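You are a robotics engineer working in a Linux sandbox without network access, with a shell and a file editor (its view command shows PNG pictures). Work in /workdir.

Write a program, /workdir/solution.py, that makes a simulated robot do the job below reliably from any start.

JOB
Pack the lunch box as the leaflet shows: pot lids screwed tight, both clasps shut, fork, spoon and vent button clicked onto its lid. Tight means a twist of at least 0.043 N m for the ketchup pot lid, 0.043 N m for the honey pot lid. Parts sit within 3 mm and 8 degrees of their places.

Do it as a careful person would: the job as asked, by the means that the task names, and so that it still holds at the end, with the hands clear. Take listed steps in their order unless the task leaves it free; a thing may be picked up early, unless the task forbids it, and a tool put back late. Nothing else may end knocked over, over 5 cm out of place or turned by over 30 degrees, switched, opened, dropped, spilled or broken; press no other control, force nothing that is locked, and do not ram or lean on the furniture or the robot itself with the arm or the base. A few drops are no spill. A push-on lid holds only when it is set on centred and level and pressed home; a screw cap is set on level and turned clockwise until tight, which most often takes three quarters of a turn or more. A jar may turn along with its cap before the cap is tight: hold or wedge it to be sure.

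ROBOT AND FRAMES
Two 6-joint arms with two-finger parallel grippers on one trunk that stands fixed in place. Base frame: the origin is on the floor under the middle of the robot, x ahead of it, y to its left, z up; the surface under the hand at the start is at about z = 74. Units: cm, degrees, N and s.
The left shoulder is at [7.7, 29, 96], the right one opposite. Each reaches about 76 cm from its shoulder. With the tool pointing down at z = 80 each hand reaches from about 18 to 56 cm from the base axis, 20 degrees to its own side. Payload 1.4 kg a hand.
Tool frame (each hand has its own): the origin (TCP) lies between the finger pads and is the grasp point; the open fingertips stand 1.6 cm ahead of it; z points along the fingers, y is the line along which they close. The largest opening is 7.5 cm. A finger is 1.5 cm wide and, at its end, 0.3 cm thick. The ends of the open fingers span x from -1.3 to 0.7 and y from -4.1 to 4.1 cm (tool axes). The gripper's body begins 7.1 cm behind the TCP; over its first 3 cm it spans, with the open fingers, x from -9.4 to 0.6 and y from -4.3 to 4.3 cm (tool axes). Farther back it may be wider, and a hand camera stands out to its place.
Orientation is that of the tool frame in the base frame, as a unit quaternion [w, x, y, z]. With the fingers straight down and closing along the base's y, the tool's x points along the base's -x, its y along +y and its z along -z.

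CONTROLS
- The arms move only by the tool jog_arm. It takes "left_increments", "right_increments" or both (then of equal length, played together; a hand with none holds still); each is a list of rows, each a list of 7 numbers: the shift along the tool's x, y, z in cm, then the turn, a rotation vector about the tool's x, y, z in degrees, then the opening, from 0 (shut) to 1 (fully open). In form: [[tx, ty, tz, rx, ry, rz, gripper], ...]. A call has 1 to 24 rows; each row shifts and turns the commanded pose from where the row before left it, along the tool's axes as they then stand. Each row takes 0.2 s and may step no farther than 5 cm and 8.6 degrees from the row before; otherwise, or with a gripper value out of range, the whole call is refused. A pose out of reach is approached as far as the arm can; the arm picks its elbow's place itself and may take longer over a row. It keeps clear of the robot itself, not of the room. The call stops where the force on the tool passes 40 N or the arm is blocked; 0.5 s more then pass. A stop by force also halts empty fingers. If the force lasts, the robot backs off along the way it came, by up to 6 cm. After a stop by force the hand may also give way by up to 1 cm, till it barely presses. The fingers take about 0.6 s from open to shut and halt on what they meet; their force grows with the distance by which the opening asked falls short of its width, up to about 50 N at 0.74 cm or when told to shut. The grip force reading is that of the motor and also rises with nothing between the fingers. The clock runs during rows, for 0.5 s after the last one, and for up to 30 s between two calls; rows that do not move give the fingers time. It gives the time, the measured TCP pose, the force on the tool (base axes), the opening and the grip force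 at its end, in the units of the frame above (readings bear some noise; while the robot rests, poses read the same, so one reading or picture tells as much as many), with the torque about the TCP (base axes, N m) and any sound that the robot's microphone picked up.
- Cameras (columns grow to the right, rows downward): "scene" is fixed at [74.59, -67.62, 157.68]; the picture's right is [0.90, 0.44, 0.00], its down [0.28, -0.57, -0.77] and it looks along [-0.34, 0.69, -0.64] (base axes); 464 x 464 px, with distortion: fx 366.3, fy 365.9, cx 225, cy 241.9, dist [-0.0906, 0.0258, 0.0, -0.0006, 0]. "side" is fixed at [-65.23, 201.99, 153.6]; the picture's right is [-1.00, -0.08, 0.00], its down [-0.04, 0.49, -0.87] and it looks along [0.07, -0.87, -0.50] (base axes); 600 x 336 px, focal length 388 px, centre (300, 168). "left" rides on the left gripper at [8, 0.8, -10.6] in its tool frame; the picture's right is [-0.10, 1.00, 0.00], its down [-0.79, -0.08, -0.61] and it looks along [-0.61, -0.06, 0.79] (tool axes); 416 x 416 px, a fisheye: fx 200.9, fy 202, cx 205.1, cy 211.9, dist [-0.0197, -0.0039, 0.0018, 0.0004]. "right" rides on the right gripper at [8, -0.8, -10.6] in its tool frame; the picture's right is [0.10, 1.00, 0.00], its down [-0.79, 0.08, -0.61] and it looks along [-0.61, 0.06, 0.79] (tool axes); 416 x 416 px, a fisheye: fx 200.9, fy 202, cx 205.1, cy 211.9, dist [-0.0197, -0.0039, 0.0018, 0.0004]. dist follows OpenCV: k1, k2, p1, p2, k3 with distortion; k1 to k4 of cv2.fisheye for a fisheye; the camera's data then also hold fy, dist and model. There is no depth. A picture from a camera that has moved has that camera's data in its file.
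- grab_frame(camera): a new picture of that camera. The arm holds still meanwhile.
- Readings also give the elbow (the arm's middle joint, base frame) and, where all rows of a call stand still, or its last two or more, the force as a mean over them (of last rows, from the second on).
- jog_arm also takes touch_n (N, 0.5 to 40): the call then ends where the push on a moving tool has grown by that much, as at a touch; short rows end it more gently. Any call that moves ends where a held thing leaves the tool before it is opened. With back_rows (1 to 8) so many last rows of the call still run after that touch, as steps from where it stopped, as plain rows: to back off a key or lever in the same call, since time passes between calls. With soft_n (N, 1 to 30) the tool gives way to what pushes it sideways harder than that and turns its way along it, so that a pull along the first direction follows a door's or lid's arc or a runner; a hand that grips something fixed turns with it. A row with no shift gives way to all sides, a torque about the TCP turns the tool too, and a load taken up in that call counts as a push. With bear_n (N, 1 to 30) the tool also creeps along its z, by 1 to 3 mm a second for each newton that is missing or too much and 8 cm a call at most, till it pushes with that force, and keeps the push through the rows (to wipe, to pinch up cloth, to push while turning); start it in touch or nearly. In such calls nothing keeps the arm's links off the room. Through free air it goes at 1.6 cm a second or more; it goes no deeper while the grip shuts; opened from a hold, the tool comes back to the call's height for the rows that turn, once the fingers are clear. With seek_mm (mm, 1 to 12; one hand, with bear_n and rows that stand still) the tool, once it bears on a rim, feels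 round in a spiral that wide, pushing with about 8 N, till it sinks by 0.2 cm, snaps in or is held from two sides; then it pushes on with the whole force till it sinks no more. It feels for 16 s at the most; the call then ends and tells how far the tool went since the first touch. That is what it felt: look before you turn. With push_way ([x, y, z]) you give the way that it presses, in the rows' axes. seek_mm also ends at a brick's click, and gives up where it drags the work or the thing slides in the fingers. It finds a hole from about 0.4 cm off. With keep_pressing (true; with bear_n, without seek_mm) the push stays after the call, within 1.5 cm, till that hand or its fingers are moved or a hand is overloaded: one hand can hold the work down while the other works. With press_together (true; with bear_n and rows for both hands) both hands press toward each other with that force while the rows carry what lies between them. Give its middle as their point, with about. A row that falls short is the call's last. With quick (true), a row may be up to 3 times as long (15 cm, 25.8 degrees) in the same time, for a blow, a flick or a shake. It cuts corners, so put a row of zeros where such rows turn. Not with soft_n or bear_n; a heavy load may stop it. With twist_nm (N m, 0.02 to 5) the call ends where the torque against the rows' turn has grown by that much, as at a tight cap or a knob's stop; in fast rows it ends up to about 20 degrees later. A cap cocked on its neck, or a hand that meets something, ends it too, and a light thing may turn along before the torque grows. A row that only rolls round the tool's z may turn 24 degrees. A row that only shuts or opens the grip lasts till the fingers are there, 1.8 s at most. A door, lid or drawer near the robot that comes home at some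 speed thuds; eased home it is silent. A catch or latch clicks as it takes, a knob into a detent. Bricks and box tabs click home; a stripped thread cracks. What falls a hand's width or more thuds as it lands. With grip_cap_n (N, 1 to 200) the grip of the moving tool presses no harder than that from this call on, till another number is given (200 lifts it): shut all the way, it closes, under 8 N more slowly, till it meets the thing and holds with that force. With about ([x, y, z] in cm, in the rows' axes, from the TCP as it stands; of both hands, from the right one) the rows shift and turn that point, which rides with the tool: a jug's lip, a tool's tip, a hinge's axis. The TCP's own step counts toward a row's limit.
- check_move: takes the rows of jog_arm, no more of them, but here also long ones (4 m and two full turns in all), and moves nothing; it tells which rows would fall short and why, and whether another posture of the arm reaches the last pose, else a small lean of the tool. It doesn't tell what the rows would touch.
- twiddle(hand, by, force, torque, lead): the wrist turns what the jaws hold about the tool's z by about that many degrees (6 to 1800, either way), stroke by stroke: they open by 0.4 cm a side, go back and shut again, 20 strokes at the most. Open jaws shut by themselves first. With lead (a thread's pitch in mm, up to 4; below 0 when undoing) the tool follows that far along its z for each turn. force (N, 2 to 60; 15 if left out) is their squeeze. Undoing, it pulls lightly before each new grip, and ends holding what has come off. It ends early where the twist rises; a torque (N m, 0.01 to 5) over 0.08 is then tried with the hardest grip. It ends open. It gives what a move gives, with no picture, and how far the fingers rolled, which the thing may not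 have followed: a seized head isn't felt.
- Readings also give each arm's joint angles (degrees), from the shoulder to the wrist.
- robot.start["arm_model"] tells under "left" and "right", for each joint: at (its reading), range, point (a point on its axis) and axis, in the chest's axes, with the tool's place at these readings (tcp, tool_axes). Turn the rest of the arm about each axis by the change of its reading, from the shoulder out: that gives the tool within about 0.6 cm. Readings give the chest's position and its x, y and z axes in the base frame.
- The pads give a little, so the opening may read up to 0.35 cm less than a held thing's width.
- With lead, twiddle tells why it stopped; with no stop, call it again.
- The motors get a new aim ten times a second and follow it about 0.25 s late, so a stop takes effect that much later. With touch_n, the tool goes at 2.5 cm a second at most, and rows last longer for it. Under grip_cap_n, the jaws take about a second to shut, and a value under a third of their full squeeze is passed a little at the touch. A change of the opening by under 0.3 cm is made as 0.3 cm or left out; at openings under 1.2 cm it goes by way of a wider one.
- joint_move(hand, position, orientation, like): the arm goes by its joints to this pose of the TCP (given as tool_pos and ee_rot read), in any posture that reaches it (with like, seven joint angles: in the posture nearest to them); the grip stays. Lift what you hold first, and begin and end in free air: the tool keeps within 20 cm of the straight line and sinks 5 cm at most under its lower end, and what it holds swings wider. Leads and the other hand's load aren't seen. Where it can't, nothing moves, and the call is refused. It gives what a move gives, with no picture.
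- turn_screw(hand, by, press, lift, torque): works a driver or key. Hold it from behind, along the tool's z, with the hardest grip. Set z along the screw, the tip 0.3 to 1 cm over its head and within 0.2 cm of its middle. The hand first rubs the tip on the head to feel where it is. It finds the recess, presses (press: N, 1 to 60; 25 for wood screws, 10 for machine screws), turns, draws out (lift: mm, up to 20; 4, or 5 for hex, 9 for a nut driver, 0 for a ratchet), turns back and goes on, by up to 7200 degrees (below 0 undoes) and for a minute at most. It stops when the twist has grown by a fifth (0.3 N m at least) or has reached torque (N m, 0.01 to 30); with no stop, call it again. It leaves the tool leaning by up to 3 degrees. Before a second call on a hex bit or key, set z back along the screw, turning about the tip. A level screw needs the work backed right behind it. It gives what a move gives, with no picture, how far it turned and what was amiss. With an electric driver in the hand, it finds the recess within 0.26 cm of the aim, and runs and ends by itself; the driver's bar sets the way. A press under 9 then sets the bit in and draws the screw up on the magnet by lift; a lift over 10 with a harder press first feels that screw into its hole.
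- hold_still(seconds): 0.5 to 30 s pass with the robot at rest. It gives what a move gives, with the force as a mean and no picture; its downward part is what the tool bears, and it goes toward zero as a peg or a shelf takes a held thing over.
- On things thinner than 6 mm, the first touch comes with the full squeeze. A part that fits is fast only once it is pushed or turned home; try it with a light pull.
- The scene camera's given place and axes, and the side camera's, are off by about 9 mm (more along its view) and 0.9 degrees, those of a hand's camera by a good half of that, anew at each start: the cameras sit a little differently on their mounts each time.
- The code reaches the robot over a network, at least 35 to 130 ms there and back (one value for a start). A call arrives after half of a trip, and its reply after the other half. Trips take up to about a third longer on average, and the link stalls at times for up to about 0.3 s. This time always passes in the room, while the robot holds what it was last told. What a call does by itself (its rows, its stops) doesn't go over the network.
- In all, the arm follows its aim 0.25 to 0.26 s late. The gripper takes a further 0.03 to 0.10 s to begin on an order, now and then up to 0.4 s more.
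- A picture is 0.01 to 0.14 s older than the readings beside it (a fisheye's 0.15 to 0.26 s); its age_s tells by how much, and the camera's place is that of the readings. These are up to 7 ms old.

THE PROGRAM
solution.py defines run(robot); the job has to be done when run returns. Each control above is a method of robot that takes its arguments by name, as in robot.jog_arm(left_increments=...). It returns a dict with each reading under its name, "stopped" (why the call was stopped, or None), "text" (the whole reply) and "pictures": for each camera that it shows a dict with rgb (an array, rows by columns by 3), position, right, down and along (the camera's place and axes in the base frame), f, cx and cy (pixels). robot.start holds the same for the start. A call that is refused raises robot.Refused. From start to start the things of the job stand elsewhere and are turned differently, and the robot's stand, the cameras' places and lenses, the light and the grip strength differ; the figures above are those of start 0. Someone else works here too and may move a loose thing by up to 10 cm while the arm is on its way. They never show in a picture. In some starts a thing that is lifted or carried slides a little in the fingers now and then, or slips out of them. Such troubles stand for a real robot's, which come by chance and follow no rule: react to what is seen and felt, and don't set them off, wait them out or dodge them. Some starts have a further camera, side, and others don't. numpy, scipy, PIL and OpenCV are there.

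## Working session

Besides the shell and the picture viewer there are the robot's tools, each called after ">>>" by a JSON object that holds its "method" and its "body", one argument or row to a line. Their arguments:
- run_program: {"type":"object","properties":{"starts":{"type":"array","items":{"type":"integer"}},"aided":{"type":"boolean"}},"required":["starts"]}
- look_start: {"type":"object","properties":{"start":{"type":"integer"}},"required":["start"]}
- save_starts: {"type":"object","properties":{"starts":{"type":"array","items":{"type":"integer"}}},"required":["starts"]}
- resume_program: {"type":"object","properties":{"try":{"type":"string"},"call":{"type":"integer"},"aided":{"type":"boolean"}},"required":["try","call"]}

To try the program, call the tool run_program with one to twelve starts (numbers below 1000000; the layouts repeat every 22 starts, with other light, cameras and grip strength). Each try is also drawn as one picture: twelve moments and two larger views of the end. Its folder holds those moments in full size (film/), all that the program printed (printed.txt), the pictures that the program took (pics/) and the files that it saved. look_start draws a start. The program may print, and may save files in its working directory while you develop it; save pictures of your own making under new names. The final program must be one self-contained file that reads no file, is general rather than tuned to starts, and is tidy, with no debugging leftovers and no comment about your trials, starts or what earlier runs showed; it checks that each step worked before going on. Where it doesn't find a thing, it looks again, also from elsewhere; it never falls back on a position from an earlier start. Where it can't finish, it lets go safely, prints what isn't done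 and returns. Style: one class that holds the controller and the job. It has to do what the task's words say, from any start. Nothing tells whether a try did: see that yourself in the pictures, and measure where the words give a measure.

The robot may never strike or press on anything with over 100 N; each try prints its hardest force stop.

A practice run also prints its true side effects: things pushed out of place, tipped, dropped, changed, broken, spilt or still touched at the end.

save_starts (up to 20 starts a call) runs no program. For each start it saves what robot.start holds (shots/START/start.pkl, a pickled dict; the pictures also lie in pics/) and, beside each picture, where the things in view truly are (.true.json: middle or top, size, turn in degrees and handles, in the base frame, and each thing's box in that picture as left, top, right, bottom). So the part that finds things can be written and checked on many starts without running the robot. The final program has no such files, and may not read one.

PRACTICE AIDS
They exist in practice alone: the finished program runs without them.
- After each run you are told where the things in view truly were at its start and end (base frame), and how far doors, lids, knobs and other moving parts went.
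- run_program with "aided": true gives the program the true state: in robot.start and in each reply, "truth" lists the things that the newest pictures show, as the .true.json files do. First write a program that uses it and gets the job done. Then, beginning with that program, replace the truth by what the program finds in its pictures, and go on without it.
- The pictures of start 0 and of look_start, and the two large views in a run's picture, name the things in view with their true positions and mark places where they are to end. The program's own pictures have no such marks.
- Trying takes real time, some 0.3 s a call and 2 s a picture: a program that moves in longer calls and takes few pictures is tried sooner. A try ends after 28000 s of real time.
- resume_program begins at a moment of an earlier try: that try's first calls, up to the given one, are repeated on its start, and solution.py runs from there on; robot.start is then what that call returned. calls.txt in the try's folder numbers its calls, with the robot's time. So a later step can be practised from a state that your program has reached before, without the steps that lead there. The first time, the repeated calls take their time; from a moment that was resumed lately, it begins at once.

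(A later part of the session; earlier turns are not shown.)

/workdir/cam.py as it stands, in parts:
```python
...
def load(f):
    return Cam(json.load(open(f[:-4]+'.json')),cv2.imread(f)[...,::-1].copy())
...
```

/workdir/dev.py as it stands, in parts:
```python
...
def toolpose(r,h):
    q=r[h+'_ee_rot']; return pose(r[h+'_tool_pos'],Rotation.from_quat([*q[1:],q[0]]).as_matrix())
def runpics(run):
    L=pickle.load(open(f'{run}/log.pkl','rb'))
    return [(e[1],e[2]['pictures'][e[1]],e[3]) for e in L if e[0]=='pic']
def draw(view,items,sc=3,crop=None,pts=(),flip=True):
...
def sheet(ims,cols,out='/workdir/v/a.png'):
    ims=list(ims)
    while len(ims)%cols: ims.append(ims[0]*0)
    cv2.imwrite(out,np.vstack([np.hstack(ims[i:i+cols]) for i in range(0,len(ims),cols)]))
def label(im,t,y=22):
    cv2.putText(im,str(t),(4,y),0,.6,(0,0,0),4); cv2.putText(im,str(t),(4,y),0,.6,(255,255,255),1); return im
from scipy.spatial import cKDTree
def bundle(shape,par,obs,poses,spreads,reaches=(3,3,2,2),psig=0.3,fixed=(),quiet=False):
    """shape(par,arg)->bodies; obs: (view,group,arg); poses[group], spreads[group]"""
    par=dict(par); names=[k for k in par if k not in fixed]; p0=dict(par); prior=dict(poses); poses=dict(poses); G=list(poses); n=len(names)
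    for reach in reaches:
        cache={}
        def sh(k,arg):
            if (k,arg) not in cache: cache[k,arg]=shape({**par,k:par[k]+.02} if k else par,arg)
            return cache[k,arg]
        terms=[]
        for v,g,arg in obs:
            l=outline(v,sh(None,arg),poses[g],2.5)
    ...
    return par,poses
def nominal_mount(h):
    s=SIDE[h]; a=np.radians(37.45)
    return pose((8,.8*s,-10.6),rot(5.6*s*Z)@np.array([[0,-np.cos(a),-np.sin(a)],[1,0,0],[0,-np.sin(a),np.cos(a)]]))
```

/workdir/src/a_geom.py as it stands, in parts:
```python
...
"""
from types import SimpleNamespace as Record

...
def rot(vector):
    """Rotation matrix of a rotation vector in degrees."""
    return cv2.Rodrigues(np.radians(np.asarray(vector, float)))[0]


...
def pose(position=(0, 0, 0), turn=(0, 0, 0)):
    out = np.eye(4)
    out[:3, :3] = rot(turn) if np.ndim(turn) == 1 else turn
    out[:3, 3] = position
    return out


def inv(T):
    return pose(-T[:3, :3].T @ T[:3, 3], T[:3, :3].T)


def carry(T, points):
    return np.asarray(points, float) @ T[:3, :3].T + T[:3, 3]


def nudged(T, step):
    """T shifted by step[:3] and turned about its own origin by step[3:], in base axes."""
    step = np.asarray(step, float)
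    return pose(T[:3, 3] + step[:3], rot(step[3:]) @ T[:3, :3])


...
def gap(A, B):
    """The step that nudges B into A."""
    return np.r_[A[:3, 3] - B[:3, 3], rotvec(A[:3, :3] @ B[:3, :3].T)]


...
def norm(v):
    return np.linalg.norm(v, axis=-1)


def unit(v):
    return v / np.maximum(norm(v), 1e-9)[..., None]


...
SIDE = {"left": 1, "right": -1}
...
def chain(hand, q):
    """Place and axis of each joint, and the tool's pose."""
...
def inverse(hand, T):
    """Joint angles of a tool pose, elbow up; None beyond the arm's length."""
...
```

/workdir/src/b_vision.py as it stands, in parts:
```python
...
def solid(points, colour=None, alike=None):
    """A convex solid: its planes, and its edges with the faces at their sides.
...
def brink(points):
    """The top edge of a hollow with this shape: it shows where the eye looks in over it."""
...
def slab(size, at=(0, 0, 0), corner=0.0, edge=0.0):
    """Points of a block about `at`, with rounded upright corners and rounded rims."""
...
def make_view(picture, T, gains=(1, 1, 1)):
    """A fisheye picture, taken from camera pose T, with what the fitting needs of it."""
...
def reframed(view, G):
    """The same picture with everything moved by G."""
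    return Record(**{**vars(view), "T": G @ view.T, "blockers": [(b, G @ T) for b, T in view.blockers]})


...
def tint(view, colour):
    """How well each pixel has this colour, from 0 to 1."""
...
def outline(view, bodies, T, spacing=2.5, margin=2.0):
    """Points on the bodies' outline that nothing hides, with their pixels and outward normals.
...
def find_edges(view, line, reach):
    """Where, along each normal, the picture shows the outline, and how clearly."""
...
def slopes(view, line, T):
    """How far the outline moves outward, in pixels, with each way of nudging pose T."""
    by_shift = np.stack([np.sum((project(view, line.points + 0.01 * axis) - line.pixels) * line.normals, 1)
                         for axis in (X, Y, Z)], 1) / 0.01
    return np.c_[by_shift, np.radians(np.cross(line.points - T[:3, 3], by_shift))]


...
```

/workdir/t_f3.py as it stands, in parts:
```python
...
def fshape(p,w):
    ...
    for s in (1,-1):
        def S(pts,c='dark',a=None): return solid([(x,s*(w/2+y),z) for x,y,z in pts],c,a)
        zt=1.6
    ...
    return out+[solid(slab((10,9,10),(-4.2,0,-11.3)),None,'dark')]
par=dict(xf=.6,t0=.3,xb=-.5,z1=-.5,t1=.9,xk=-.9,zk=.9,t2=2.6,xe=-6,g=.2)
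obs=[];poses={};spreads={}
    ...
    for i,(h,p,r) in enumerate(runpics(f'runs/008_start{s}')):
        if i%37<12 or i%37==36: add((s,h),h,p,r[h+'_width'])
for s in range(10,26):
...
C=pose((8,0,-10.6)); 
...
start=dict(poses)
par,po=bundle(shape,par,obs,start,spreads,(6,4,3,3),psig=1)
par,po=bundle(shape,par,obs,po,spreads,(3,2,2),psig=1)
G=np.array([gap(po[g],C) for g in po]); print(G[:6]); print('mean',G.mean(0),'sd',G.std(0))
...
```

View /workdir/v/a.png

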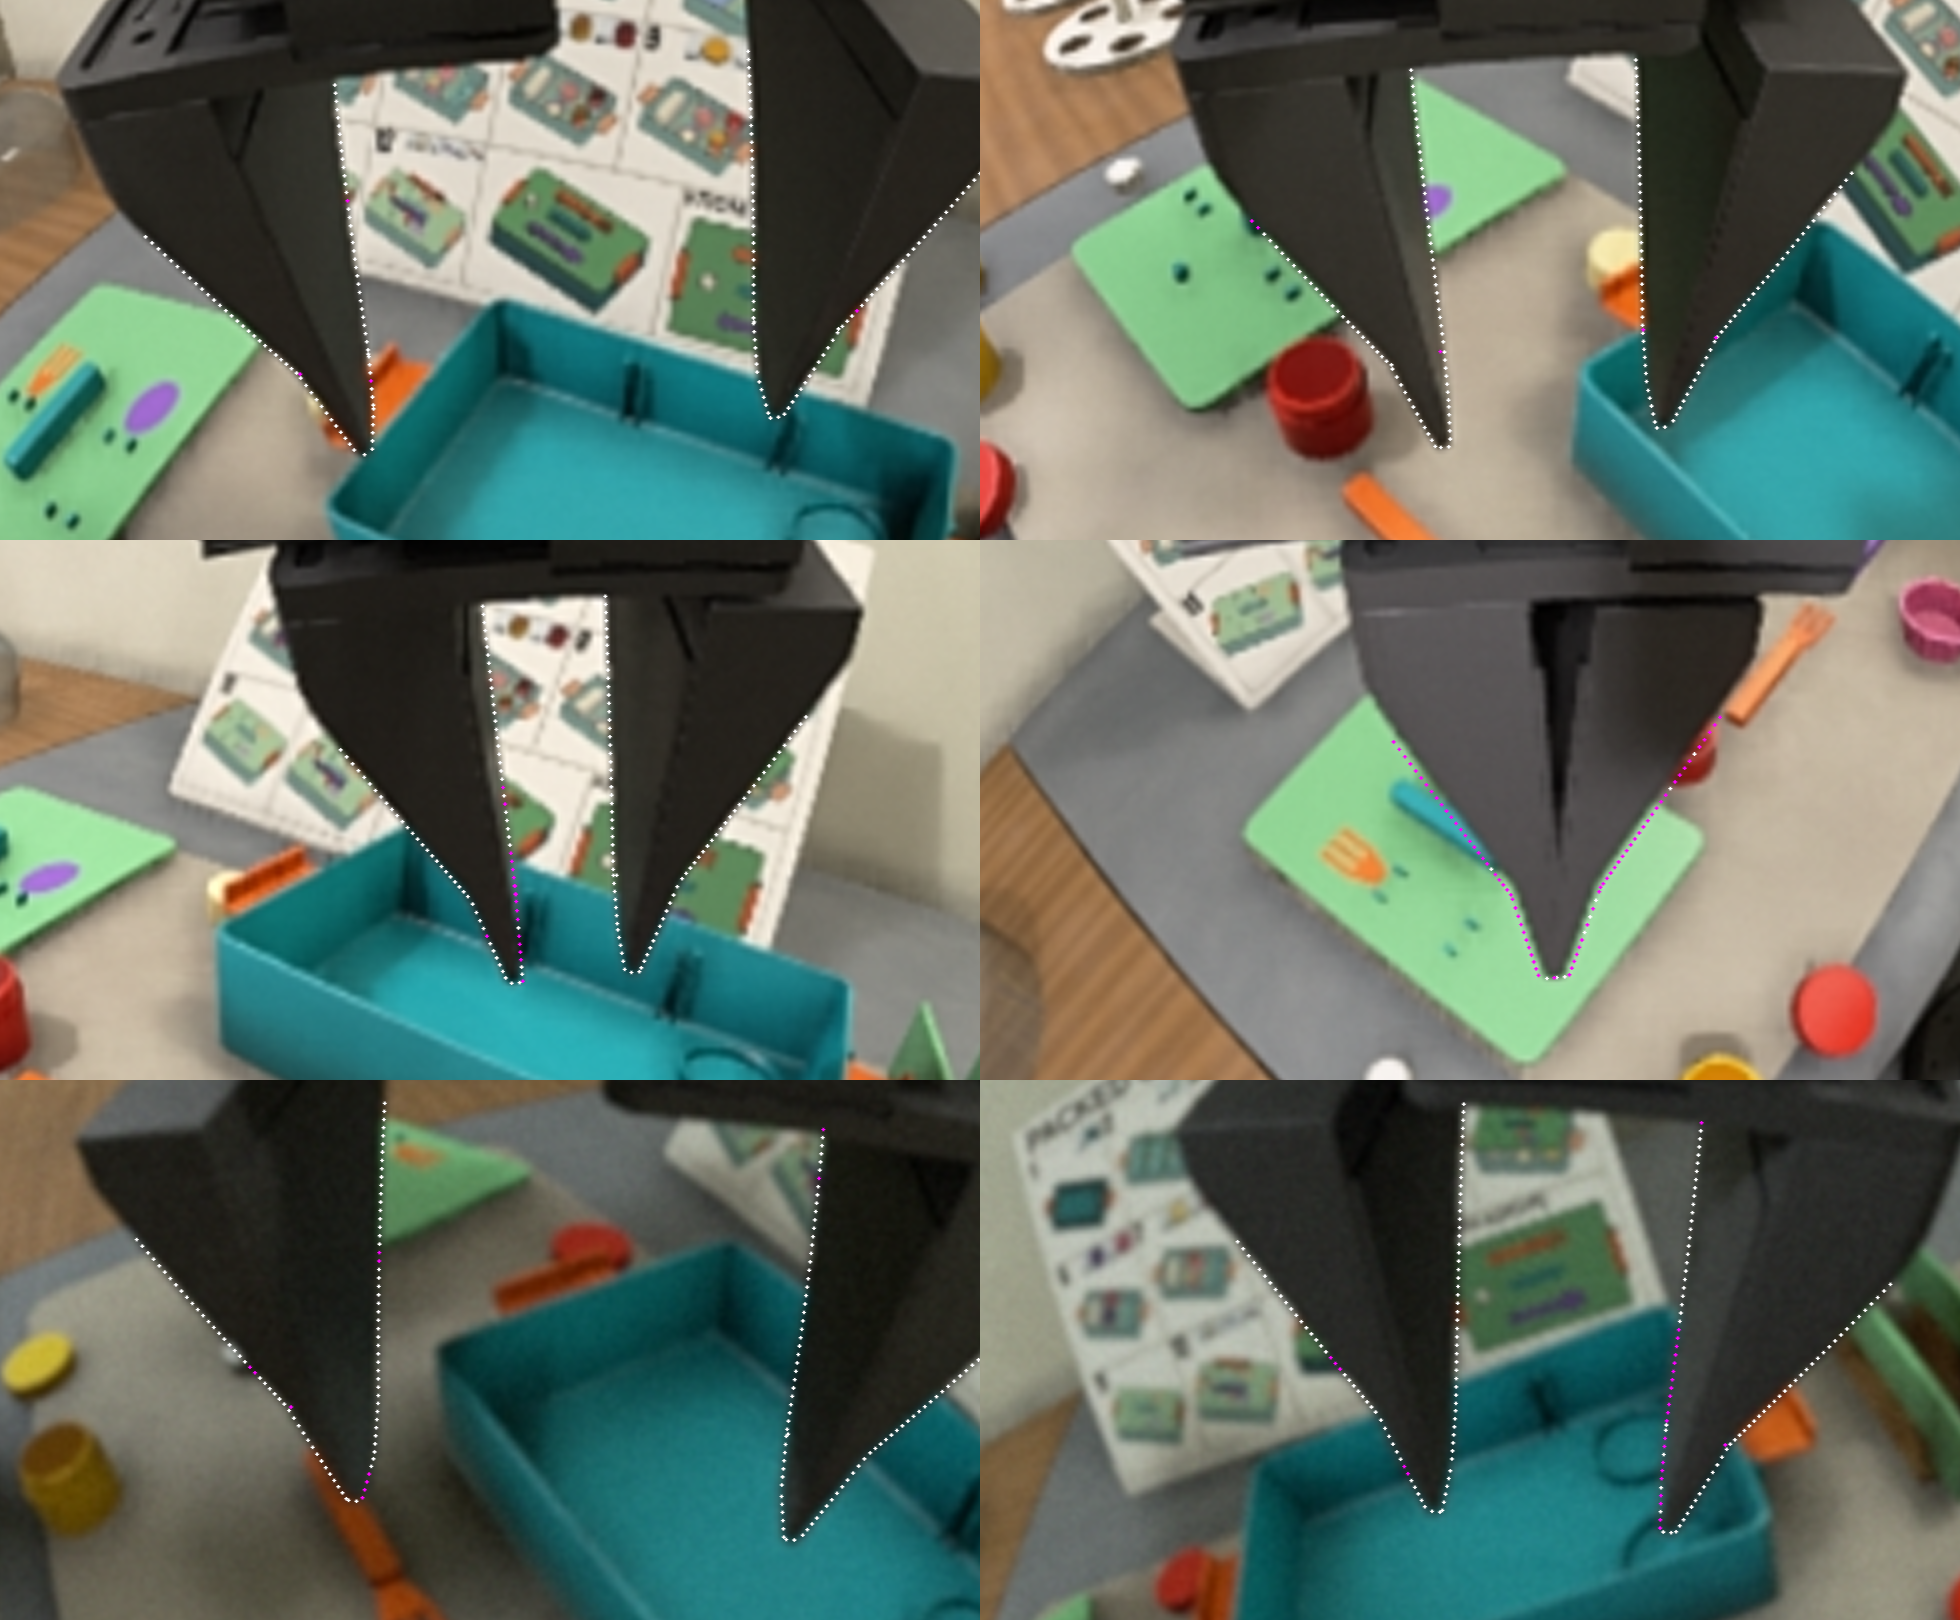

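```bash
cd /workdir && sed -i 's/a=np.radians(37.45); /a=np.radians(37.75); /' dev.py && python3 - <<'E'
s=open('t_f3.py').read()
s=s.replace("s*(w/2+y)","s*(w/2+y+p['d'])").replace(" or i%37==36","")
s=s.replace("par=dict(xf=.6,t0=.3,xb=-.5,z1=-.5,t1=.9,xk=-.9,zk=.9,t2=2.6,xe=-6,g=.2)","par=dict(xf=.65,t0=.27,xb=-.35,z1=-1,t1=.7,xk=-1.15,zk=.95,t2=2.34,xe=-6.4,g=.3,d=0)")
s=s.replace("par,po=bundle(shape,par,obs,start,spreads,(6,4,3,3),psig=1)\npar,po=bundle(shape,par,obs,po,spreads,(3,2,2),psig=1)","par,po=bundle(shape,par,obs,start,spreads,(4,3,3,2,2,2),psig=1,prior={g:C for g in poses},fixed=('xf',))\npickle.dump({g:C@inv(po[g])@inv(C)@C@inv(C) for g in po},open('v/junk.pkl','wb'));pickle.dump({g:C@inv(po[g])@nominal_mount(g[1]) for g in po},open('mounts.pkl','wb'))")
open('t_f3.py','w').write(s)
s=open('dev.py').read()
s=s.replace("fixed=(),quiet=False):","fixed=(),quiet=False,prior=None):").replace("prior=dict(poses);","prior=prior or dict(poses);")
open('dev.py','w').write(s)
E
python3 t_f3.py
```

```text
reach 4 support 0.88 miss 0.46
reach 3 support 0.88 miss 0.25
reach 3 support 0.88 miss 0.26
reach 2 support 0.88 miss 0.26
reach 2 support 0.88 miss 0.25
reach 2 support 0.88 miss 0.25
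t0=0.267(4), xb=-0.381(26), z1=-1.039(13), t1=0.717(4), xk=-1.195(12), zk=0.930(15), t2=2.343(9), xe=-6.346(34), g=0.283(7), d=0.012(2)
[[-0.24 -0.2   0.45  0.34 -0.09 -0.17]
 [ 0.4  -0.51  0.07 -0.43  0.45  0.09]
 [ 0.88  0.23 -0.46  0.18 -0.2  -0.15]
 [ 0.26 -0.24 -0.23  0.1  -0.23  0.46]
 [-0.03 -0.51 -0.27 -0.04 -0.54  0.29]
 [-0.12  0.21 -0.16 -0.31  0.05  0.04]]
mean [-0.02 -0.09  0.05  0.11  0.02  0.05] sd [0.34 0.31 0.51 0.29 0.27 0.29]
```

```bash
cd /workdir && cat > src/c_parts.py <<'E'
# ---------------------------------------------------------------- the gripper

CAMERA_AT = np.array([8.0, 0.8, -10.6])
FINGER_TIP = [(0.65, 0, 1.6), (0.65, 0.27, 1.6), (-0.38, 0, 1.6), (-0.38, 0.15, 1.6)]
FINGER_KINK = [(0.65, 0, -1.04), (0.65, 0.72, -1.04), (-1.2, 0, 0.93), (-1.2, 0.15, 0.93)]
FINGER_ROOT = [(0.65, 0.28, -5), (0.65, 2.34, -5), (-6.35, 0.28, -5), (-6.35, 0.5, -5)]
FINGER_BASE = [(x, y, z) for x in (0.9, -8) for y in (0.2, 3.1) for z in (-4.7, -7)]
PALM = solid(slab((10.4, 9.4, 10), (-4.2, 0, -11.3)), alike="dark")


def nominal_mount(hand):
    """The hand camera's pose in the tool frame, as built."""
    s = SIDE[hand]
    return pose(CAMERA_AT * (1, s, 1), rot((90 + 5.6 * s) * Z) @ rot(-37.75 * X))


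@lru_cache(maxsize=200)
def gripper(width):
    parts = ((FINGER_TIP + FINGER_KINK, "dark"), (FINGER_KINK + FINGER_ROOT, "dark"), (FINGER_BASE, None))
    return [solid((np.array(points) + (0, width / 2 + 0.01, 0)) * (1, s, 1), colour, "dark")
            for s in (1, -1) for points, colour in parts] + [PALM]
E
sed -i 's/^from types import SimpleNamespace as Record/from functools import lru_cache\nfrom types import SimpleNamespace as Record/' src/a_geom.py
python3 - <<'E'
s=open('/workdir/dev.py').read()
i=s.index('def nominal_mount'); s=s[:i].rstrip()+'''
def truth_of(n): return json.load(open(f'/workdir/shots/{n}/pics/000_scene.true.json'))['things']
def tpose(n,name,k=0):
    t=[t for t in truth_of(n) if t['name']==name][k]; return pose((*t['centre'][:2],t['centre'][2]-t['size'][2]/2),(0,0,t['yaw']))
def hview(h,p,r,M,tool=None):
    tool=toolpose(r,h) if tool is None else tool
    v=make_view(p,tool@M); v.blockers=[(b,tool) for b in gripper(round(r[h+'_width'],1))]; v.tool=tool; v.hand=h; v.q=inverse(h,toolpose(r,h)); return v
def slim(v,cols):
    for c in cols: tint(v,c)
    v.rgb=np.clip(v.rgb,0,255).astype(np.uint8); v.hsv=v.soft=None; return v
'''
open('/workdir/dev.py','w').write(s)
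E
cat > t_box.py <<'E'
from dev import *
print(gap(nominal_mount('left'),pose((8,.8,-10.6),np.array([[-0.1,1,0],[-.79,-.08,-.61],[-.61,-.06,.79]]).T)))
MO=pickle.load(open('mounts.pkl','rb'))
def bshape(p,arg=None):
    L,W,H=p['L'],p['W'],p['H']
    out=[solid(slab((L,W,2.5),(0,0,H-1.25),p['c'],.08),'teal'),solid(slab((L-.02,W-.02,H-1),(0,0,H/2-.5),p['c']),None,'teal'),brink(slab((L-2*p['t'],W-2*p['t'],1),(0,0,H-.5),max(p['c']-p['t'],.35)))]
    for s in (1,-1): out+=[solid(slab((4.2,8.6,1.9),(s*13.85,0,4.2)))]
    return out
par=dict(L=23.5,W=15,H=5.6,c=.8,t=.25)
if __name__=='__main__':
  B=bshape(par); res={}; rng=np.random.default_rng(0); ims=[]
  for s in (0,3,9):
    T0=tpose(s,'lunch box')
    for i,(h,p,r) in enumerate(runpics(f'runs/008_start{s}')):
        if i%37==36: continue
        v=hview(h,p,r,MO[s,h]); best=None
        for k in range(8):
            Tn=v.tool; G=nudged(Tn,rng.normal(size=6)*(.4,.4,.4,2,2,2)*(k>0))@inv(Tn)
            f=fit([(v,B)],G@T0,(2,2,2,4,4,4),(20,12,8,5,3,3,2,2))
            if best is None or f.count>best.count: best=f
            if f.support>.8 and k>1: break
        f=best; res[s,i]=f
        if s==3 and i%4==0: print(i,h,gap(T0@inv(f.T)@v.tool,v.tool),(np.sqrt(np.diag(f.cov))*10).round(1),'sup %.2f n %d miss %.2f'%(f.support,f.count,f.miss),k)
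        if s==3 and i%6==0: ims.append(label(draw(v,[(B,f.T)],1),i))
  pickle.dump(res,open('boxfits.pkl','wb')); print(np.percentile([f.support for f in res.values()],[2,10,25,50,90]))
  sheet(ims,4)
E
time python3 t_box.py
```

```text
[ 0.    0.    0.    0.05 -0.08 -0.12]
0 left [-0.79 -0.23 -1.06  0.12 -2.6  -1.12] [0.3 0.5 0.4 2.4 4.8 1. ] sup 0.69 n 137 miss 0.32 7
4 left [ 0.13  0.82 -0.63  1.82  1.02 -1.52] [0.7 0.4 0.5 1.6 2.  1.7] sup 0.80 n 122 miss 0.19 2
8 left [ 0.19  0.88 -0.5   0.58  1.41 -1.24] [0.2 0.1 0.2 1.2 1.7 0.5] sup 0.95 n 288 miss 0.38 2
12 left [ 5.24  0.38  0.33 -1.24 10.69 -2.53] [2.  1.  1.6 5.  7.2 4.3] sup 0.74 n 90 miss 0.34 7
16 left [-0.1   1.04 -0.4   1.    1.25 -1.49] [0.5 0.2 0.3 2.9 1.5 2.6] sup 0.80 n 125 miss 0.21 7
20 left [ 6.1   1.24  1.16 -0.8  14.21 -2.69] [1.5 0.5 1.  3.7 6.  2.8] sup 0.72 n 118 miss 0.27 7
24 left [-0.28  0.56 -0.09 -0.21  0.75 -1.39] [0.3 0.4 0.3 1.4 2.6 1. ] sup 0.83 n 184 miss 0.29 3
28 left [-0.04  0.87 -0.38  0.28  1.16 -1.31] [0.4 0.2 0.4 2.4 1.5 2. ] sup 0.81 n 141 miss 0.20 2
32 left [-0.17  0.89 -0.39  0.84  1.05 -1.51] [0.5 0.2 0.5 2.8 2.2 2.1] sup 0.79 n 138 miss 0.30 7
40 right [ 6.61 -0.08  3.41 -0.83 14.2  -1.78] [1.6 0.8 1.2 5.3 6.5 4.2] sup 0.64 n 91 miss 0.33 7
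44 right [-0.42 -0.38  0.48  1.19 -0.26 -0.54] [0.4 0.7 0.5 2.  2.7 1.4] sup 0.87 n 125 miss 0.26 2
48 right [-0.52 -0.19  0.33  0.99 -1.03 -1.11] [0.8 0.5 0.5 1.6 1.6 2.6] sup 0.76 n 109 miss 0.34 7
52 right [-0.28  0.03  0.09  1.17 -1.87 -0.63] [0.7 0.3 0.5 2.  1.6 1.8] sup 0.80 n 150 miss 0.47 3
56 right [-0.43  0.45  0.37 -0.13 -1.19 -1.66] [0.5 0.2 0.5 3.7 2.3 2.5] sup 0.77 n 120 miss 0.33 7
60 right [-0.46 -0.06  0.29  1.16 -0.18 -0.79] [0.3 0.3 0.4 2.  2.8 0.9] sup 0.97 n 207 miss 0.38 2
64 right [-0.61 -0.11  0.82  0.38 -0.13 -0.97] [0.9 0.6 0.7 2.3 2.7 2. ] sup 0.82 n 113 miss 0.25 2
68 right [-0.26  0.03  0.35 -0.16 -1.03 -1.39] [0.4 0.2 0.4 3.5 2.  2.2] sup 0.86 n 140 miss 0.25 2
72 right [-0.2  -0.29  0.21  0.98 -0.41 -1.32] [0.2 0.2 0.3 1.2 2.  0.6] sup 1.00 n 262 miss 0.32 2
[0.64 0.74 0.82 0.9  0.99]
real	0m19.220s
user	0m19.218s
sys	0m0.282s
```

View /workdir/v/a.png

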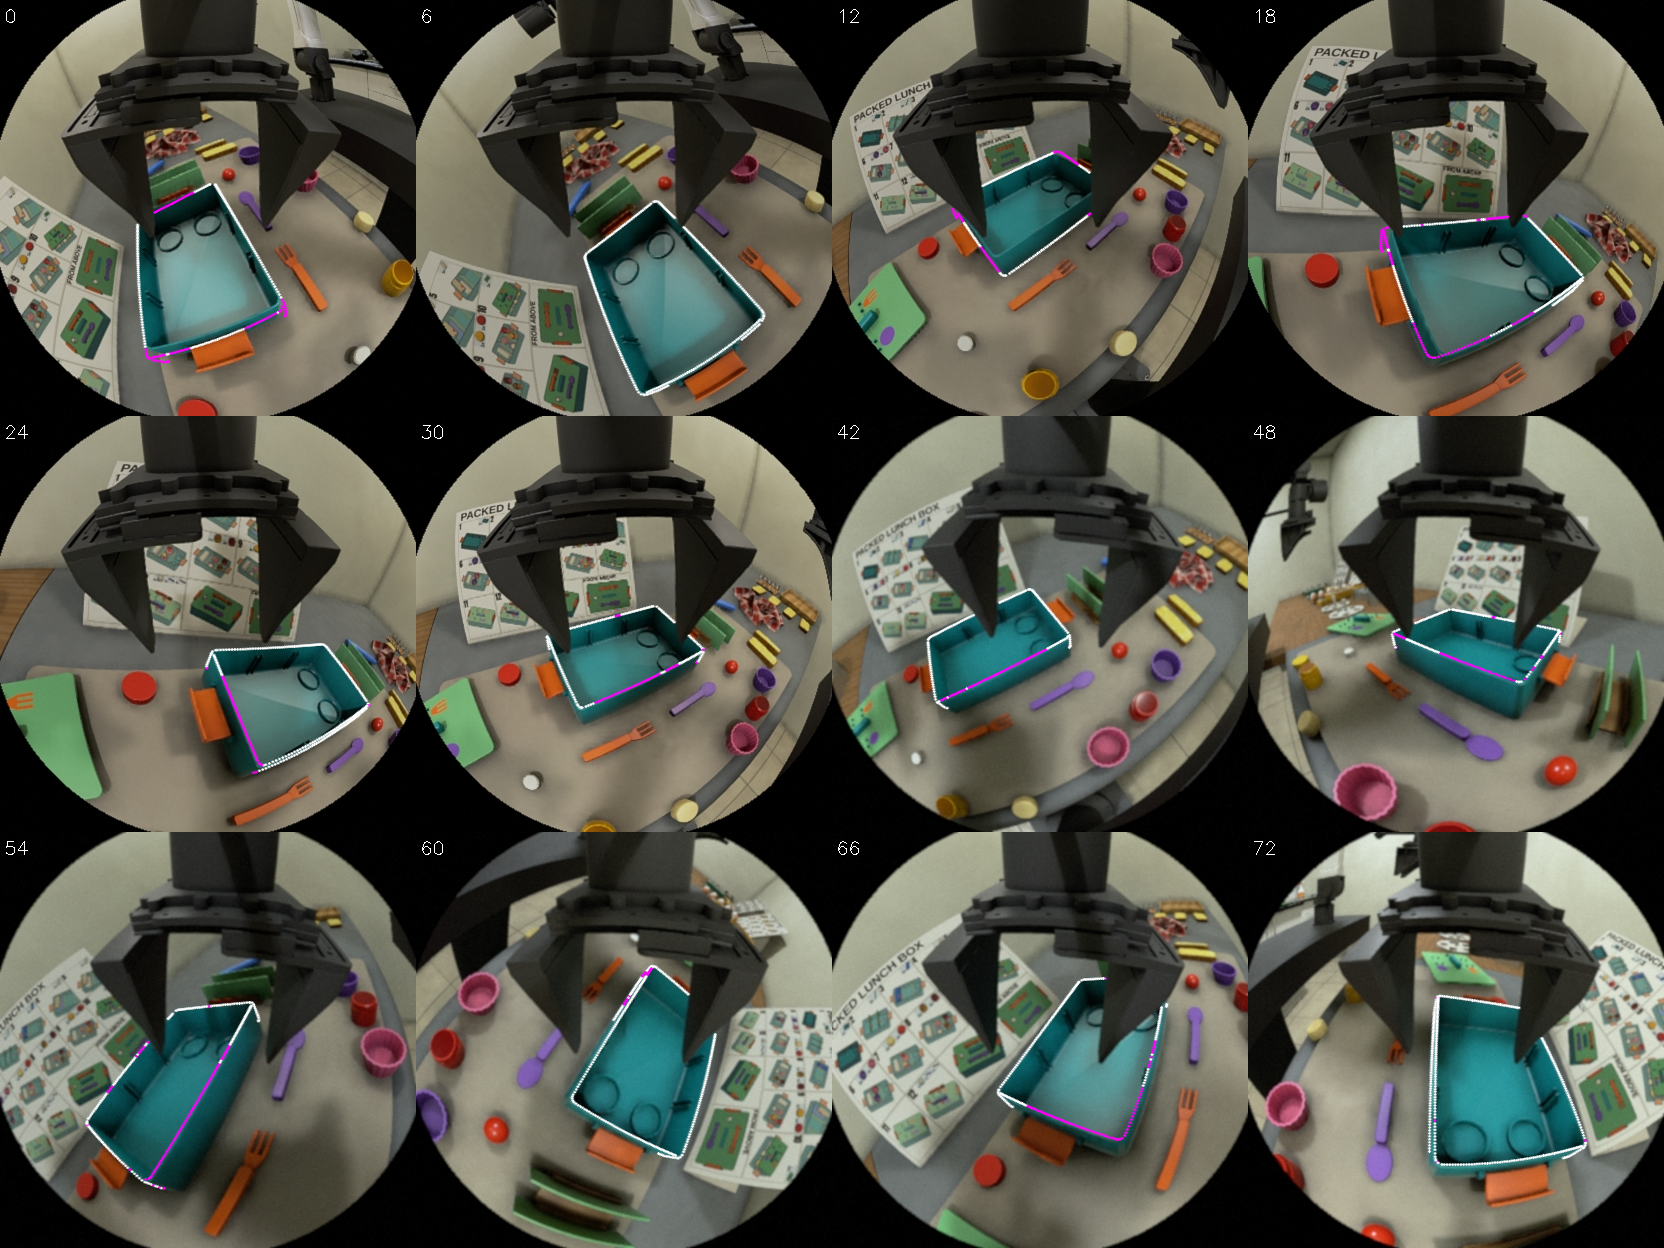

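```bash
cd /workdir && cat > t_cal.py <<'E'
from dev import *
MO=pickle.load(open('mounts.pkl','rb'))
def bshape(p,arg=None):
    L,W,H=p['L'],p['W'],p['H']
    out=[solid(np.r_[slab((L,W,1),(0,0,H-.5),p['c'],.08),slab((L-2*p['b'],W-2*p['b'],.2),(0,0,p['z0']+.1),p['c'])],'teal')]
    for s in (1,-1): out+=[solid(slab((4.2,8.6,1.9),(s*13.85,0,4.2)))]
    return out
par=dict(L=23.5,W=15,H=5.6,c=.8,b=0,z0=0)
def feats(h,q,sg):
    pl,ax,T=chain(h,q); tcp=T[:3,3]
    J=np.c_[np.cross(np.radians(ax),tcp-pl),ax].T
    pts=[((pl[1]+pl[2])/2,1.4,1),((pl[2]+pl[3])/2,1.0,2),(pl[3]*.5+pl[4]*.5,.47,3),(pl[4],.4,4),(carry(T,[-4.4,0,-10]),.7,5)]
    tau=np.array([sum(m*9.81*np.cross(p-pl[j],-Z)@ax[j]/100 for p,m,k in pts if k>=j) for j in range(6)])
    F={}
    for j in range(6): F['o%d'%j]=(J[:,j],1.5)
    for j in range(1,6): F['g%d'%j]=(J[:,j]*tau[j],(.2,.2,.2,1,1,1)[j])
    for j in range(6): F['b%d'%j]=(J[:,j]*sg[j],.3)
    for j in (4,5): F['s%d'%j]=(J[:,j]*np.tanh(tau[j]/.03),.3)
    for j in range(6): F['k%d'%j]=(J[:,j]*(q[j]-(25,40,65,60,90,0)[j])/57.3,.5)
    for i,a in enumerate((X,Y,Z)):
        F['p%d'%i]=(np.r_[a,0,0,0],.2); F['r%d'%i]=(np.r_[np.cross(np.radians(a),tcp-pl[0]),a],.3)
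        F['m%d'%i]=(np.r_[0,0,0,T[:3,i]],.3); F['t%d'%i]=(np.r_[T[:3,i],0,0,0],.1)
    F['l1']=(np.r_[unit(pl[2]-pl[1]),0,0,0],.1);F['l2']=(np.r_[unit(pl[3]-pl[2]),0,0,0],.1)
    return F,T,tau
def load(s,hand):
    L=pickle.load(open(f'runs/008_start{s}/log.pkl','rb')); st=pickle.load(open(f'shots/{s}/start.pkl','rb')); cmd={h:toolpose(st,h) for h in SIDE}; out=[]
    for e in L:
        if e[0]=='jog':
            for r in e[2]: cmd[e[1]]=cmd[e[1]]@pose(r[:3],r[3:6])
        elif e[1]==hand and e[3][hand+'_width']>.1:
            v=slim(hview(hand,e[2]['pictures'][hand],e[3],MO[s,hand]),['teal']); v.sg=np.clip((inverse(hand,cmd[hand])-v.q)/np.array([.15,.5,.5,.3,.3,.3]),-1,1); v.F,_,v.tau=feats(hand,v.q,v.sg); out.append(v)
    return out[:36]
def solve(V,T0,B,keys,x=None,reaches=(24,20,16,12,8,6,4,3,3,2,2)):
    names=[k for k in V[0].F if k[0] in keys or k in keys]; sig=np.array([V[0].F[k][1] for k in names]); x=np.array([(x or {}).get(k,0.) for k in names])
    for reach in reaches:
        terms=[]
        for v in V:
            A=np.array([v.F[k][0] for k in names]).T; tool=nudged(v.tool,A@x); w=reframed(v,tool@inv(v.tool)); w.tool=tool; v.w=w
            l=outline(w,B,T0); e,wt=find_edges(w,l,reach); terms.append((-slopes(w,l,tool)@A,e,wt))
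        S,e,wt=map(np.concatenate,zip(*terms)); step=0*x
        for width in (reach,.5*reach,.3*reach):
            t=wt/(1+((e-S@step)/max(width,.8))**2)**2/max(1.5,reach*.5)**2; N=S.T@(S*t[:,None])+np.diag(1/sig**2); step=np.linalg.solve(N,S.T@(t*e)-x/sig**2)
        x=x+step
    r=e-S@step; m=wt*(np.abs(r)<1.2)
    return dict(zip(names,x)),m.mean(),np.sqrt(m@r**2/m.sum())
if __name__=='__main__':
  B=bshape(par); keep={}
  for s in (0,3,9):
    for h in SIDE:
        V=load(s,h); T0=tpose(s,'lunch box'); x,a,b=solve(V,T0,B,'opr'); print(s,h,'opr %.3f %.3f'%(a,b),end=' | ')
        for keys in ('oprm','oprmg','oprmgt','oprmgtb','oprmgts','oprmgtk','oprmgtl','oprmgtbskl'):
            y,a,b=solve(V,T0,B,keys,x,(4,3,3,2,2)); print(keys,'%.3f %.3f'%(a,b),end=' | ')
        print('\n  ',' '.join('%s %.2f'%kv for kv in y.items())); keep[s,h]=y
  pickle.dump(keep,open('cal.pkl','wb'))
E
time python3 t_cal.py
```

```text
0 left opr 0.648 0.622 | oprm 0.662 0.607 | oprmg 0.686 0.602 | oprmgt 0.678 0.586 | oprmgtb 0.690 0.516 | oprmgts 0.685 0.572 | oprmgtk 0.670 0.571 | oprmgtl 0.681 0.589 | oprmgtbskl 0.708 0.531 | 
   o0 0.85 o1 0.05 o2 0.97 o3 0.50 o4 3.05 o5 1.05 g1 -0.02 g2 -0.09 g3 0.46 g4 0.38 g5 0.00 b0 -0.14 b1 -0.08 b2 -0.06 b3 -0.10 b4 -0.07 b5 -0.08 s4 -0.06 s5 0.00 k0 -0.37 k1 0.13 k2 0.08 k3 0.31 k4 -0.22 k5 0.07 p0 -0.17 r0 0.60 m0 0.20 t0 -0.02 p1 -0.24 r1 -0.89 m1 -0.27 t1 0.02 p2 -0.11 r2 -0.03 m2 -0.06 t2 0.02 l1 -0.04 l2 0.00
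0 right opr 0.794 0.605 | oprm 0.806 0.573 | oprmg 0.830 0.558 | oprmgt 0.830 0.553 | oprmgtb 0.871 0.479 | oprmgts 0.832 0.553 | oprmgtk 0.836 0.552 | oprmgtl 0.834 0.551 | oprmgtbskl 0.896 0.484 | 
   o0 0.49 o1 -1.30 o2 1.50 o3 -2.20 o4 1.10 o5 -2.41 g1 0.06 g2 -0.09 g3 0.55 g4 0.01 g5 0.00 b0 -0.16 b1 -0.02 b2 0.01 b3 -0.01 b4 -0.07 b5 -0.09 s4 0.09 s5 0.00 k0 0.46 k1 0.51 k2 0.50 k3 0.59 k4 -0.06 k5 0.03 p0 -0.74 r0 -0.19 m0 0.13 t0 0.13 p1 0.23 r1 -0.93 m1 -0.51 t1 0.01 p2 -0.39 r2 0.02 m2 -0.11 t2 -0.13 l1 0.02 l2 -0.03
3 left opr 0.710 0.548 | oprm 0.719 0.549 | oprmg 0.731 0.507 | oprmgt 0.749 0.515 | oprmgtb 0.770 0.473 | oprmgts 0.752 0.514 | oprmgtk 0.760 0.507 | oprmgtl 0.753 0.512 | oprmgtbskl 0.797 0.479 | 
   o0 -0.55 o1 -1.29 o2 -0.01 o3 1.36 o4 -1.59 o5 -1.21 g1 0.11 g2 0.09 g3 0.76 g4 0.00 g5 -0.00 b0 -0.15 b1 -0.03 b2 0.02 b3 0.00 b4 -0.12 b5 -0.07 s4 0.13 s5 -0.00 k0 -0.01 k1 0.32 k2 0.75 k3 0.97 k4 0.17 k5 0.10 p0 0.15 r0 0.45 m0 0.18 t0 0.16 p1 0.07 r1 -0.92 m1 -0.57 t1 0.03 p2 -0.24 r2 0.02 m2 0.03 t2 0.04 l1 0.17 l2 0.05
3 right opr 0.670 0.600 | oprm 0.714 0.587 | oprmg 0.737 0.591 | oprmgt 0.746 0.588 | oprmgtb 0.747 0.566 | oprmgts 0.743 0.576 | oprmgtk 0.760 0.569 | oprmgtl 0.756 0.574 | oprmgtbskl 0.774 0.552 | 
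   o0 -0.23 o1 -2.07 o2 2.04 o3 -1.42 o4 -0.49 o5 1.28 g1 0.16 g2 -0.15 g3 0.95 g4 0.00 g5 -0.00 b0 -0.10 b1 -0.04 b2 0.00 b3 -0.00 b4 -0.06 b5 -0.00 s4 0.05 s5 -0.00 k0 0.39 k1 0.32 k2 0.85 k3 1.08 k4 -0.13 k5 0.05 p0 -0.29 r0 -0.53 m0 0.29 t0 0.11 p1 0.10 r1 -0.89 m1 -0.62 t1 0.08 p2 -0.12 r2 -0.01 m2 -0.01 t2 -0.11 l1 0.17 l2 -0.05
9 left opr 0.683 0.570 | oprm 0.705 0.561 | oprmg 0.712 0.536 | oprmgt 0.742 0.540 | oprmgtb 0.778 0.487 | oprmgts 0.750 0.547 | oprmgtk 0.746 0.527 | oprmgtl 0.745 0.543 | oprmgtbskl 0.774 0.473 | 
   o0 0.19 o1 -1.99 o2 0.95 o3 -1.66 o4 0.11 o5 -1.86 g1 0.11 g2 0.03 g3 0.29 g4 0.24 g5 -0.00 b0 -0.17 b1 -0.01 b2 0.03 b3 0.01 b4 -0.08 b5 -0.06 s4 -0.00 s5 -0.00 k0 0.50 k1 0.03 k2 0.48 k3 0.34 k4 -0.16 k5 0.02 p0 -0.50 r0 0.70 m0 0.20 t0 0.25 p1 0.06 r1 -0.89 m1 -0.81 t1 0.04 p2 -0.10 r2 -0.01 m2 0.05 t2 -0.04 l1 -0.07 l2 -0.02
9 right opr 0.733 0.569 | oprm 0.756 0.561 | oprmg 0.771 0.538 | oprmgt 0.777 0.528 | oprmgtb 0.817 0.541 | oprmgts 0.779 0.531 | oprmgtk 0.817 0.546 | oprmgtl 0.795 0.541 | oprmgtbskl 0.844 0.533 | 
   o0 -0.26 o1 -1.38 o2 0.75 o3 -0.28 o4 -0.65 o5 1.55 g1 0.12 g2 0.08 g3 0.94 g4 -0.03 g5 -0.00 b0 -0.13 b1 -0.02 b2 0.07 b3 0.02 b4 -0.01 b5 0.09 s4 0.06 s5 -0.00 k0 -0.21 k1 0.31 k2 0.92 k3 1.34 k4 -0.14 k5 -0.06 p0 -0.08 r0 -0.56 m0 -0.07 t0 0.07 p1 -0.04 r1 -1.32 m1 -0.60 t1 -0.09 p2 -0.34 r2 -0.01 m2 0.12 t2 -0.10 l1 -0.01 l2 0.08
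real	0m32.792s
user	0m52.343s
sys	0m0.495s
```

```bash
cd /workdir && cat > t_cal2.py <<'E'
from t_cal import *
keep=pickle.load(open('cal.pkl','rb')); B=bshape(par)
obs=[];poses={};spreads={}
for (s,h),y in keep.items():
    V=load(s,h); T0=tpose(s,'lunch box'); solve(V,T0,B,'oprmgtbskl',y,(2,))
    for i,v in enumerate(V[::2]):
        obs.append((v.w,(s,h,i),None)); poses[s,h,i]=T0; spreads[s,h,i]=(.3,.3,.3,.5,.5,.5)
p2,po=bundle(bshape,par,obs,poses,spreads,(3,2,2),fixed=('H',))
# residual by edge type and grazing angle
B=bshape(p2); R=[]
for v,g,_ in obs:
    l=outline(v,B,po[g]); e,w=find_edges(v,l,3); loc=carry(inv(po[g]),l.points); d=unit(l.points-v.T[:3,3])
    R.append(np.c_[e,w,loc[:,2],np.degrees(np.arcsin(-d[:,2])),norm(l.pixels-v.centre),np.sum(l.normals*unit(l.pixels-v.centre),1)])
R=np.concatenate(R)
for nm,m in (('top',R[:,2]>5.4),('bottom',R[:,2]<.3),('upright',(R[:,2]>.3)&(R[:,2]<5.4))):
    for a,b in ((0,30),(30,45),(45,60),(60,90)):
        k=m&(R[:,3]>a)&(R[:,3]<=b); g=k&(R[:,1]>.5); print(nm,a,b,k.sum(),'clear %.2f'%(g.sum()/max(k.sum(),1)),np.percentile(R[g,0],[10,25,50,75,90]) if g.any() else '')
E
python3 t_cal2.py
```

```text
reach 3 support 0.88 miss 0.34
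reach 2 support 0.90 miss 0.32
reach 2 support 0.90 miss 0.32
L=23.706(21), W=15.090(14), c=0.872(14), b=0.183(6), z0=0.182(18)
top 0 30 1610 clear 1.00 [-0.37 -0.16  0.01  0.18  0.41]
top 30 45 4378 clear 1.00 [-0.36 -0.15 -0.01  0.14  0.34]
top 45 60 2829 clear 0.97 [-0.3  -0.13  0.    0.14  0.34]
top 60 90 1505 clear 0.82 [-0.29 -0.12  0.01  0.17  0.46]
bottom 0 30 35 clear 0.43 [-0.62 -0.15 -0.08 -0.01  0.04]
bottom 30 45 762 clear 0.66 [-0.86 -0.26 -0.01  0.07  0.18]
bottom 45 60 1946 clear 0.81 [-0.59 -0.2  -0.01  0.12  0.32]
bottom 60 90 2267 clear 0.90 [-0.87 -0.31 -0.05  0.15  0.36]
upright 0 30 112 clear 0.84 [-0.42 -0.25  0.01  0.2   0.45]
upright 30 45 507 clear 0.92 [-0.38 -0.19  0.04  0.31  0.65]
upright 45 60 472 clear 0.96 [-0.42 -0.15  0.09  0.36  0.68]
upright 60 90 331 clear 0.95 [-0.6  -0.2   0.08  0.4   0.79]
```

```bash
cd /workdir && python3 - <<'E'
s=open('t_cal.py').read()
i=s.index("    out=[solid(np.r_"); j=s.index("    for s in (1,-1): out")
s=s[:i]+"    out=[solid(np.r_[slab((L,W,1),(0,0,H-.5),p['c'],p['e']),slab((L-2*p['b'],W-2*p['b'],2),(0,0,p['z0']+1),p['c'],p['rb'])],'teal')]\n"+s[j:]
s=s.replace("par=dict(L=23.5,W=15,H=5.6,c=.8,b=0,z0=0)","par=dict(L=23.5,W=15,H=5.6,c=.85,b=0,z0=0,rb=.6,e=.08)")
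open('t_cal.py','w').write(s)
s=open('t_cal2.py').read()
s=s.replace("fixed=('H',))","fixed=('L','H','e','z0'))\np2,po=bundle(bshape,p2,obs,po,spreads,(2,2),fixed=('L','H','e'))")
open('t_cal2.py','w').write(s)
E
python3 t_cal2.py
```

```text
reach 3 support 0.88 miss 0.34
reach 2 support 0.90 miss 0.33
reach 2 support 0.90 miss 0.32
W=14.971(7), c=0.856(14), b=0.155(6), rb=0.329(23)
reach 2 support 0.90 miss 0.32
reach 2 support 0.90 miss 0.32
W=14.959(7), c=0.901(14), b=0.154(6), z0=-0.052(51), rb=0.461(64)
top 0 30 1604 clear 1.00 [-0.36 -0.18 -0.    0.17  0.4 ]
top 30 45 4376 clear 1.00 [-0.34 -0.15 -0.    0.15  0.33]
top 45 60 2834 clear 0.97 [-0.28 -0.12  0.01  0.15  0.34]
top 60 90 1508 clear 0.82 [-0.29 -0.12  0.01  0.15  0.44]
bottom 0 30 34 clear 0.41 [-0.35 -0.2  -0.04  0.03  0.25]
bottom 30 45 542 clear 0.64 [-0.18 -0.08 -0.02  0.05  0.12]
bottom 45 60 1124 clear 0.79 [-0.18 -0.08  0.01  0.1   0.23]
bottom 60 90 390 clear 0.84 [-0.13 -0.04  0.05  0.15  0.28]
upright 0 30 112 clear 0.86 [-0.39 -0.1   0.06  0.3   0.53]
upright 30 45 719 clear 0.86 [-0.69 -0.31 -0.04  0.23  0.58]
upright 45 60 1287 clear 0.89 [-0.74 -0.32 -0.    0.25  0.52]
upright 60 90 2199 clear 0.91 [-0.86 -0.34 -0.04  0.19  0.46]
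```

```bash
cd /workdir && sed -i 's/par=dict(L=23.5,W=15,H=5.6,c=.85,b=0,z0=0,rb=.6,e=.08)/par=dict(L=23.5,W=14.97,H=5.6,c=.87,b=.155,z0=0,rb=.33,e=.08)/' t_cal.py && python3 t_cal.py
```

```text
0 left opr 0.678 0.611 | oprm 0.727 0.569 | oprmg 0.742 0.563 | oprmgt 0.747 0.571 | oprmgtb 0.755 0.479 | oprmgts 0.751 0.569 | oprmgtk 0.731 0.539 | oprmgtl 0.746 0.573 | oprmgtbskl 0.759 0.477 | 
   o0 0.36 o1 -0.37 o2 1.39 o3 1.02 o4 2.81 o5 0.69 g1 0.08 g2 -0.23 g3 0.68 g4 0.09 g5 0.00 b0 -0.13 b1 -0.04 b2 -0.01 b3 -0.06 b4 -0.07 b5 -0.11 s4 -0.05 s5 0.00 k0 -0.18 k1 -0.35 k2 -0.11 k3 0.12 k4 -0.12 k5 0.02 p0 0.19 r0 0.15 m0 0.26 t0 -0.06 p1 -0.45 r1 -0.68 m1 -0.43 t1 0.02 p2 -0.03 r2 -0.01 m2 -0.04 t2 -0.05 l1 0.04 l2 0.11
0 right opr 0.784 0.576 | oprm 0.854 0.561 | oprmg 0.872 0.512 | oprmgt 0.876 0.516 | oprmgtb 0.923 0.414 | oprmgts 0.877 0.517 | oprmgtk 0.871 0.495 | oprmgtl 0.875 0.510 | oprmgtbskl 0.923 0.408 | 
   o0 0.30 o1 -0.59 o2 0.00 o3 -1.58 o4 1.12 o5 -2.62 g1 0.07 g2 -0.00 g3 0.32 g4 0.16 g5 0.00 b0 -0.16 b1 -0.03 b2 -0.03 b3 -0.03 b4 -0.08 b5 -0.05 s4 0.08 s5 0.00 k0 -0.01 k1 0.17 k2 0.27 k3 0.14 k4 -0.12 k5 0.05 p0 -0.68 r0 0.09 m0 0.04 t0 -0.03 p1 0.36 r1 -0.56 m1 -0.42 t1 0.01 p2 -0.13 r2 0.01 m2 -0.11 t2 -0.13 l1 -0.05 l2 -0.07
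3 left opr 0.724 0.574 | oprm 0.764 0.542 | oprmg 0.799 0.504 | oprmgt 0.804 0.506 | oprmgtb 0.825 0.431 | oprmgts 0.813 0.495 | oprmgtk 0.808 0.488 | oprmgtl 0.805 0.505 | oprmgtbskl 0.832 0.413 | 
   o0 -0.37 o1 -0.21 o2 -0.90 o3 1.86 o4 -1.62 o5 -1.28 g1 0.07 g2 0.12 g3 0.53 g4 0.22 g5 0.00 b0 -0.14 b1 -0.04 b2 0.00 b3 -0.01 b4 -0.09 b5 -0.05 s4 0.17 s5 0.00 k0 -0.45 k1 0.19 k2 0.33 k3 0.34 k4 0.21 k5 0.03 p0 0.49 r0 0.09 m0 0.15 t0 -0.02 p1 0.11 r1 -0.67 m1 -0.52 t1 -0.01 p2 -0.13 r2 0.01 m2 0.05 t2 0.03 l1 0.08 l2 0.00
3 right opr 0.677 0.614 | oprm 0.788 0.558 | oprmg 0.829 0.543 | oprmgt 0.830 0.538 | oprmgtb 0.838 0.524 | oprmgts 0.834 0.533 | oprmgtk 0.839 0.530 | oprmgtl 0.830 0.523 | oprmgtbskl 0.846 0.502 | 
   o0 -0.24 o1 -1.36 o2 0.84 o3 -0.45 o4 -0.42 o5 1.14 g1 0.15 g2 -0.10 g3 0.66 g4 -0.03 g5 0.00 b0 -0.10 b1 -0.06 b2 -0.00 b3 -0.02 b4 -0.06 b5 0.02 s4 0.09 s5 0.00 k0 -0.00 k1 0.04 k2 0.51 k3 0.59 k4 -0.12 k5 0.06 p0 -0.09 r0 -0.24 m0 0.14 t0 -0.01 p1 0.06 r1 -0.61 m1 -0.66 t1 0.05 p2 0.03 r2 -0.01 m2 0.01 t2 -0.11 l1 0.12 l2 -0.01
9 left opr 0.675 0.606 | oprm 0.765 0.567 | oprmg 0.794 0.507 | oprmgt 0.798 0.504 | oprmgtb 0.829 0.404 | oprmgts 0.797 0.496 | oprmgtk 0.808 0.490 | oprmgtl 0.799 0.503 | oprmgtbskl 0.830 0.399 | 
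   o0 0.31 o1 -2.11 o2 0.76 o3 -1.32 o4 0.15 o5 -1.91 g1 0.13 g2 0.03 g3 0.38 g4 0.33 g5 0.00 b0 -0.16 b1 -0.02 b2 0.02 b3 0.02 b4 -0.06 b5 -0.07 s4 0.03 s5 0.00 k0 0.08 k1 -0.14 k2 0.26 k3 0.08 k4 -0.14 k5 -0.00 p0 -0.18 r0 0.44 m0 0.27 t0 -0.00 p1 -0.01 r1 -0.55 m1 -0.59 t1 0.04 p2 -0.09 r2 -0.01 m2 0.05 t2 -0.01 l1 0.01 l2 -0.03
9 right opr 0.714 0.596 | oprm 0.855 0.553 | oprmg 0.880 0.457 | oprmgt 0.883 0.460 | oprmgtb 0.909 0.424 | oprmgts 0.880 0.457 | oprmgtk 0.885 0.445 | oprmgtl 0.879 0.455 | oprmgtbskl 0.911 0.415 | 
   o0 -0.42 o1 -0.45 o2 0.82 o3 0.21 o4 -0.70 o5 1.50 g1 0.11 g2 0.02 g3 0.67 g4 0.20 g5 0.00 b0 -0.13 b1 -0.05 b2 0.02 b3 0.00 b4 -0.03 b5 0.06 s4 -0.02 s5 0.00 k0 -0.28 k1 -0.10 k2 0.36 k3 0.64 k4 -0.39 k5 -0.05 p0 0.37 r0 -0.14 m0 0.14 t0 -0.06 p1 0.05 r1 -1.16 m1 -0.58 t1 0.04 p2 0.06 r2 -0.02 m2 0.03 t2 -0.19 l1 0.00 l2 0.05
```

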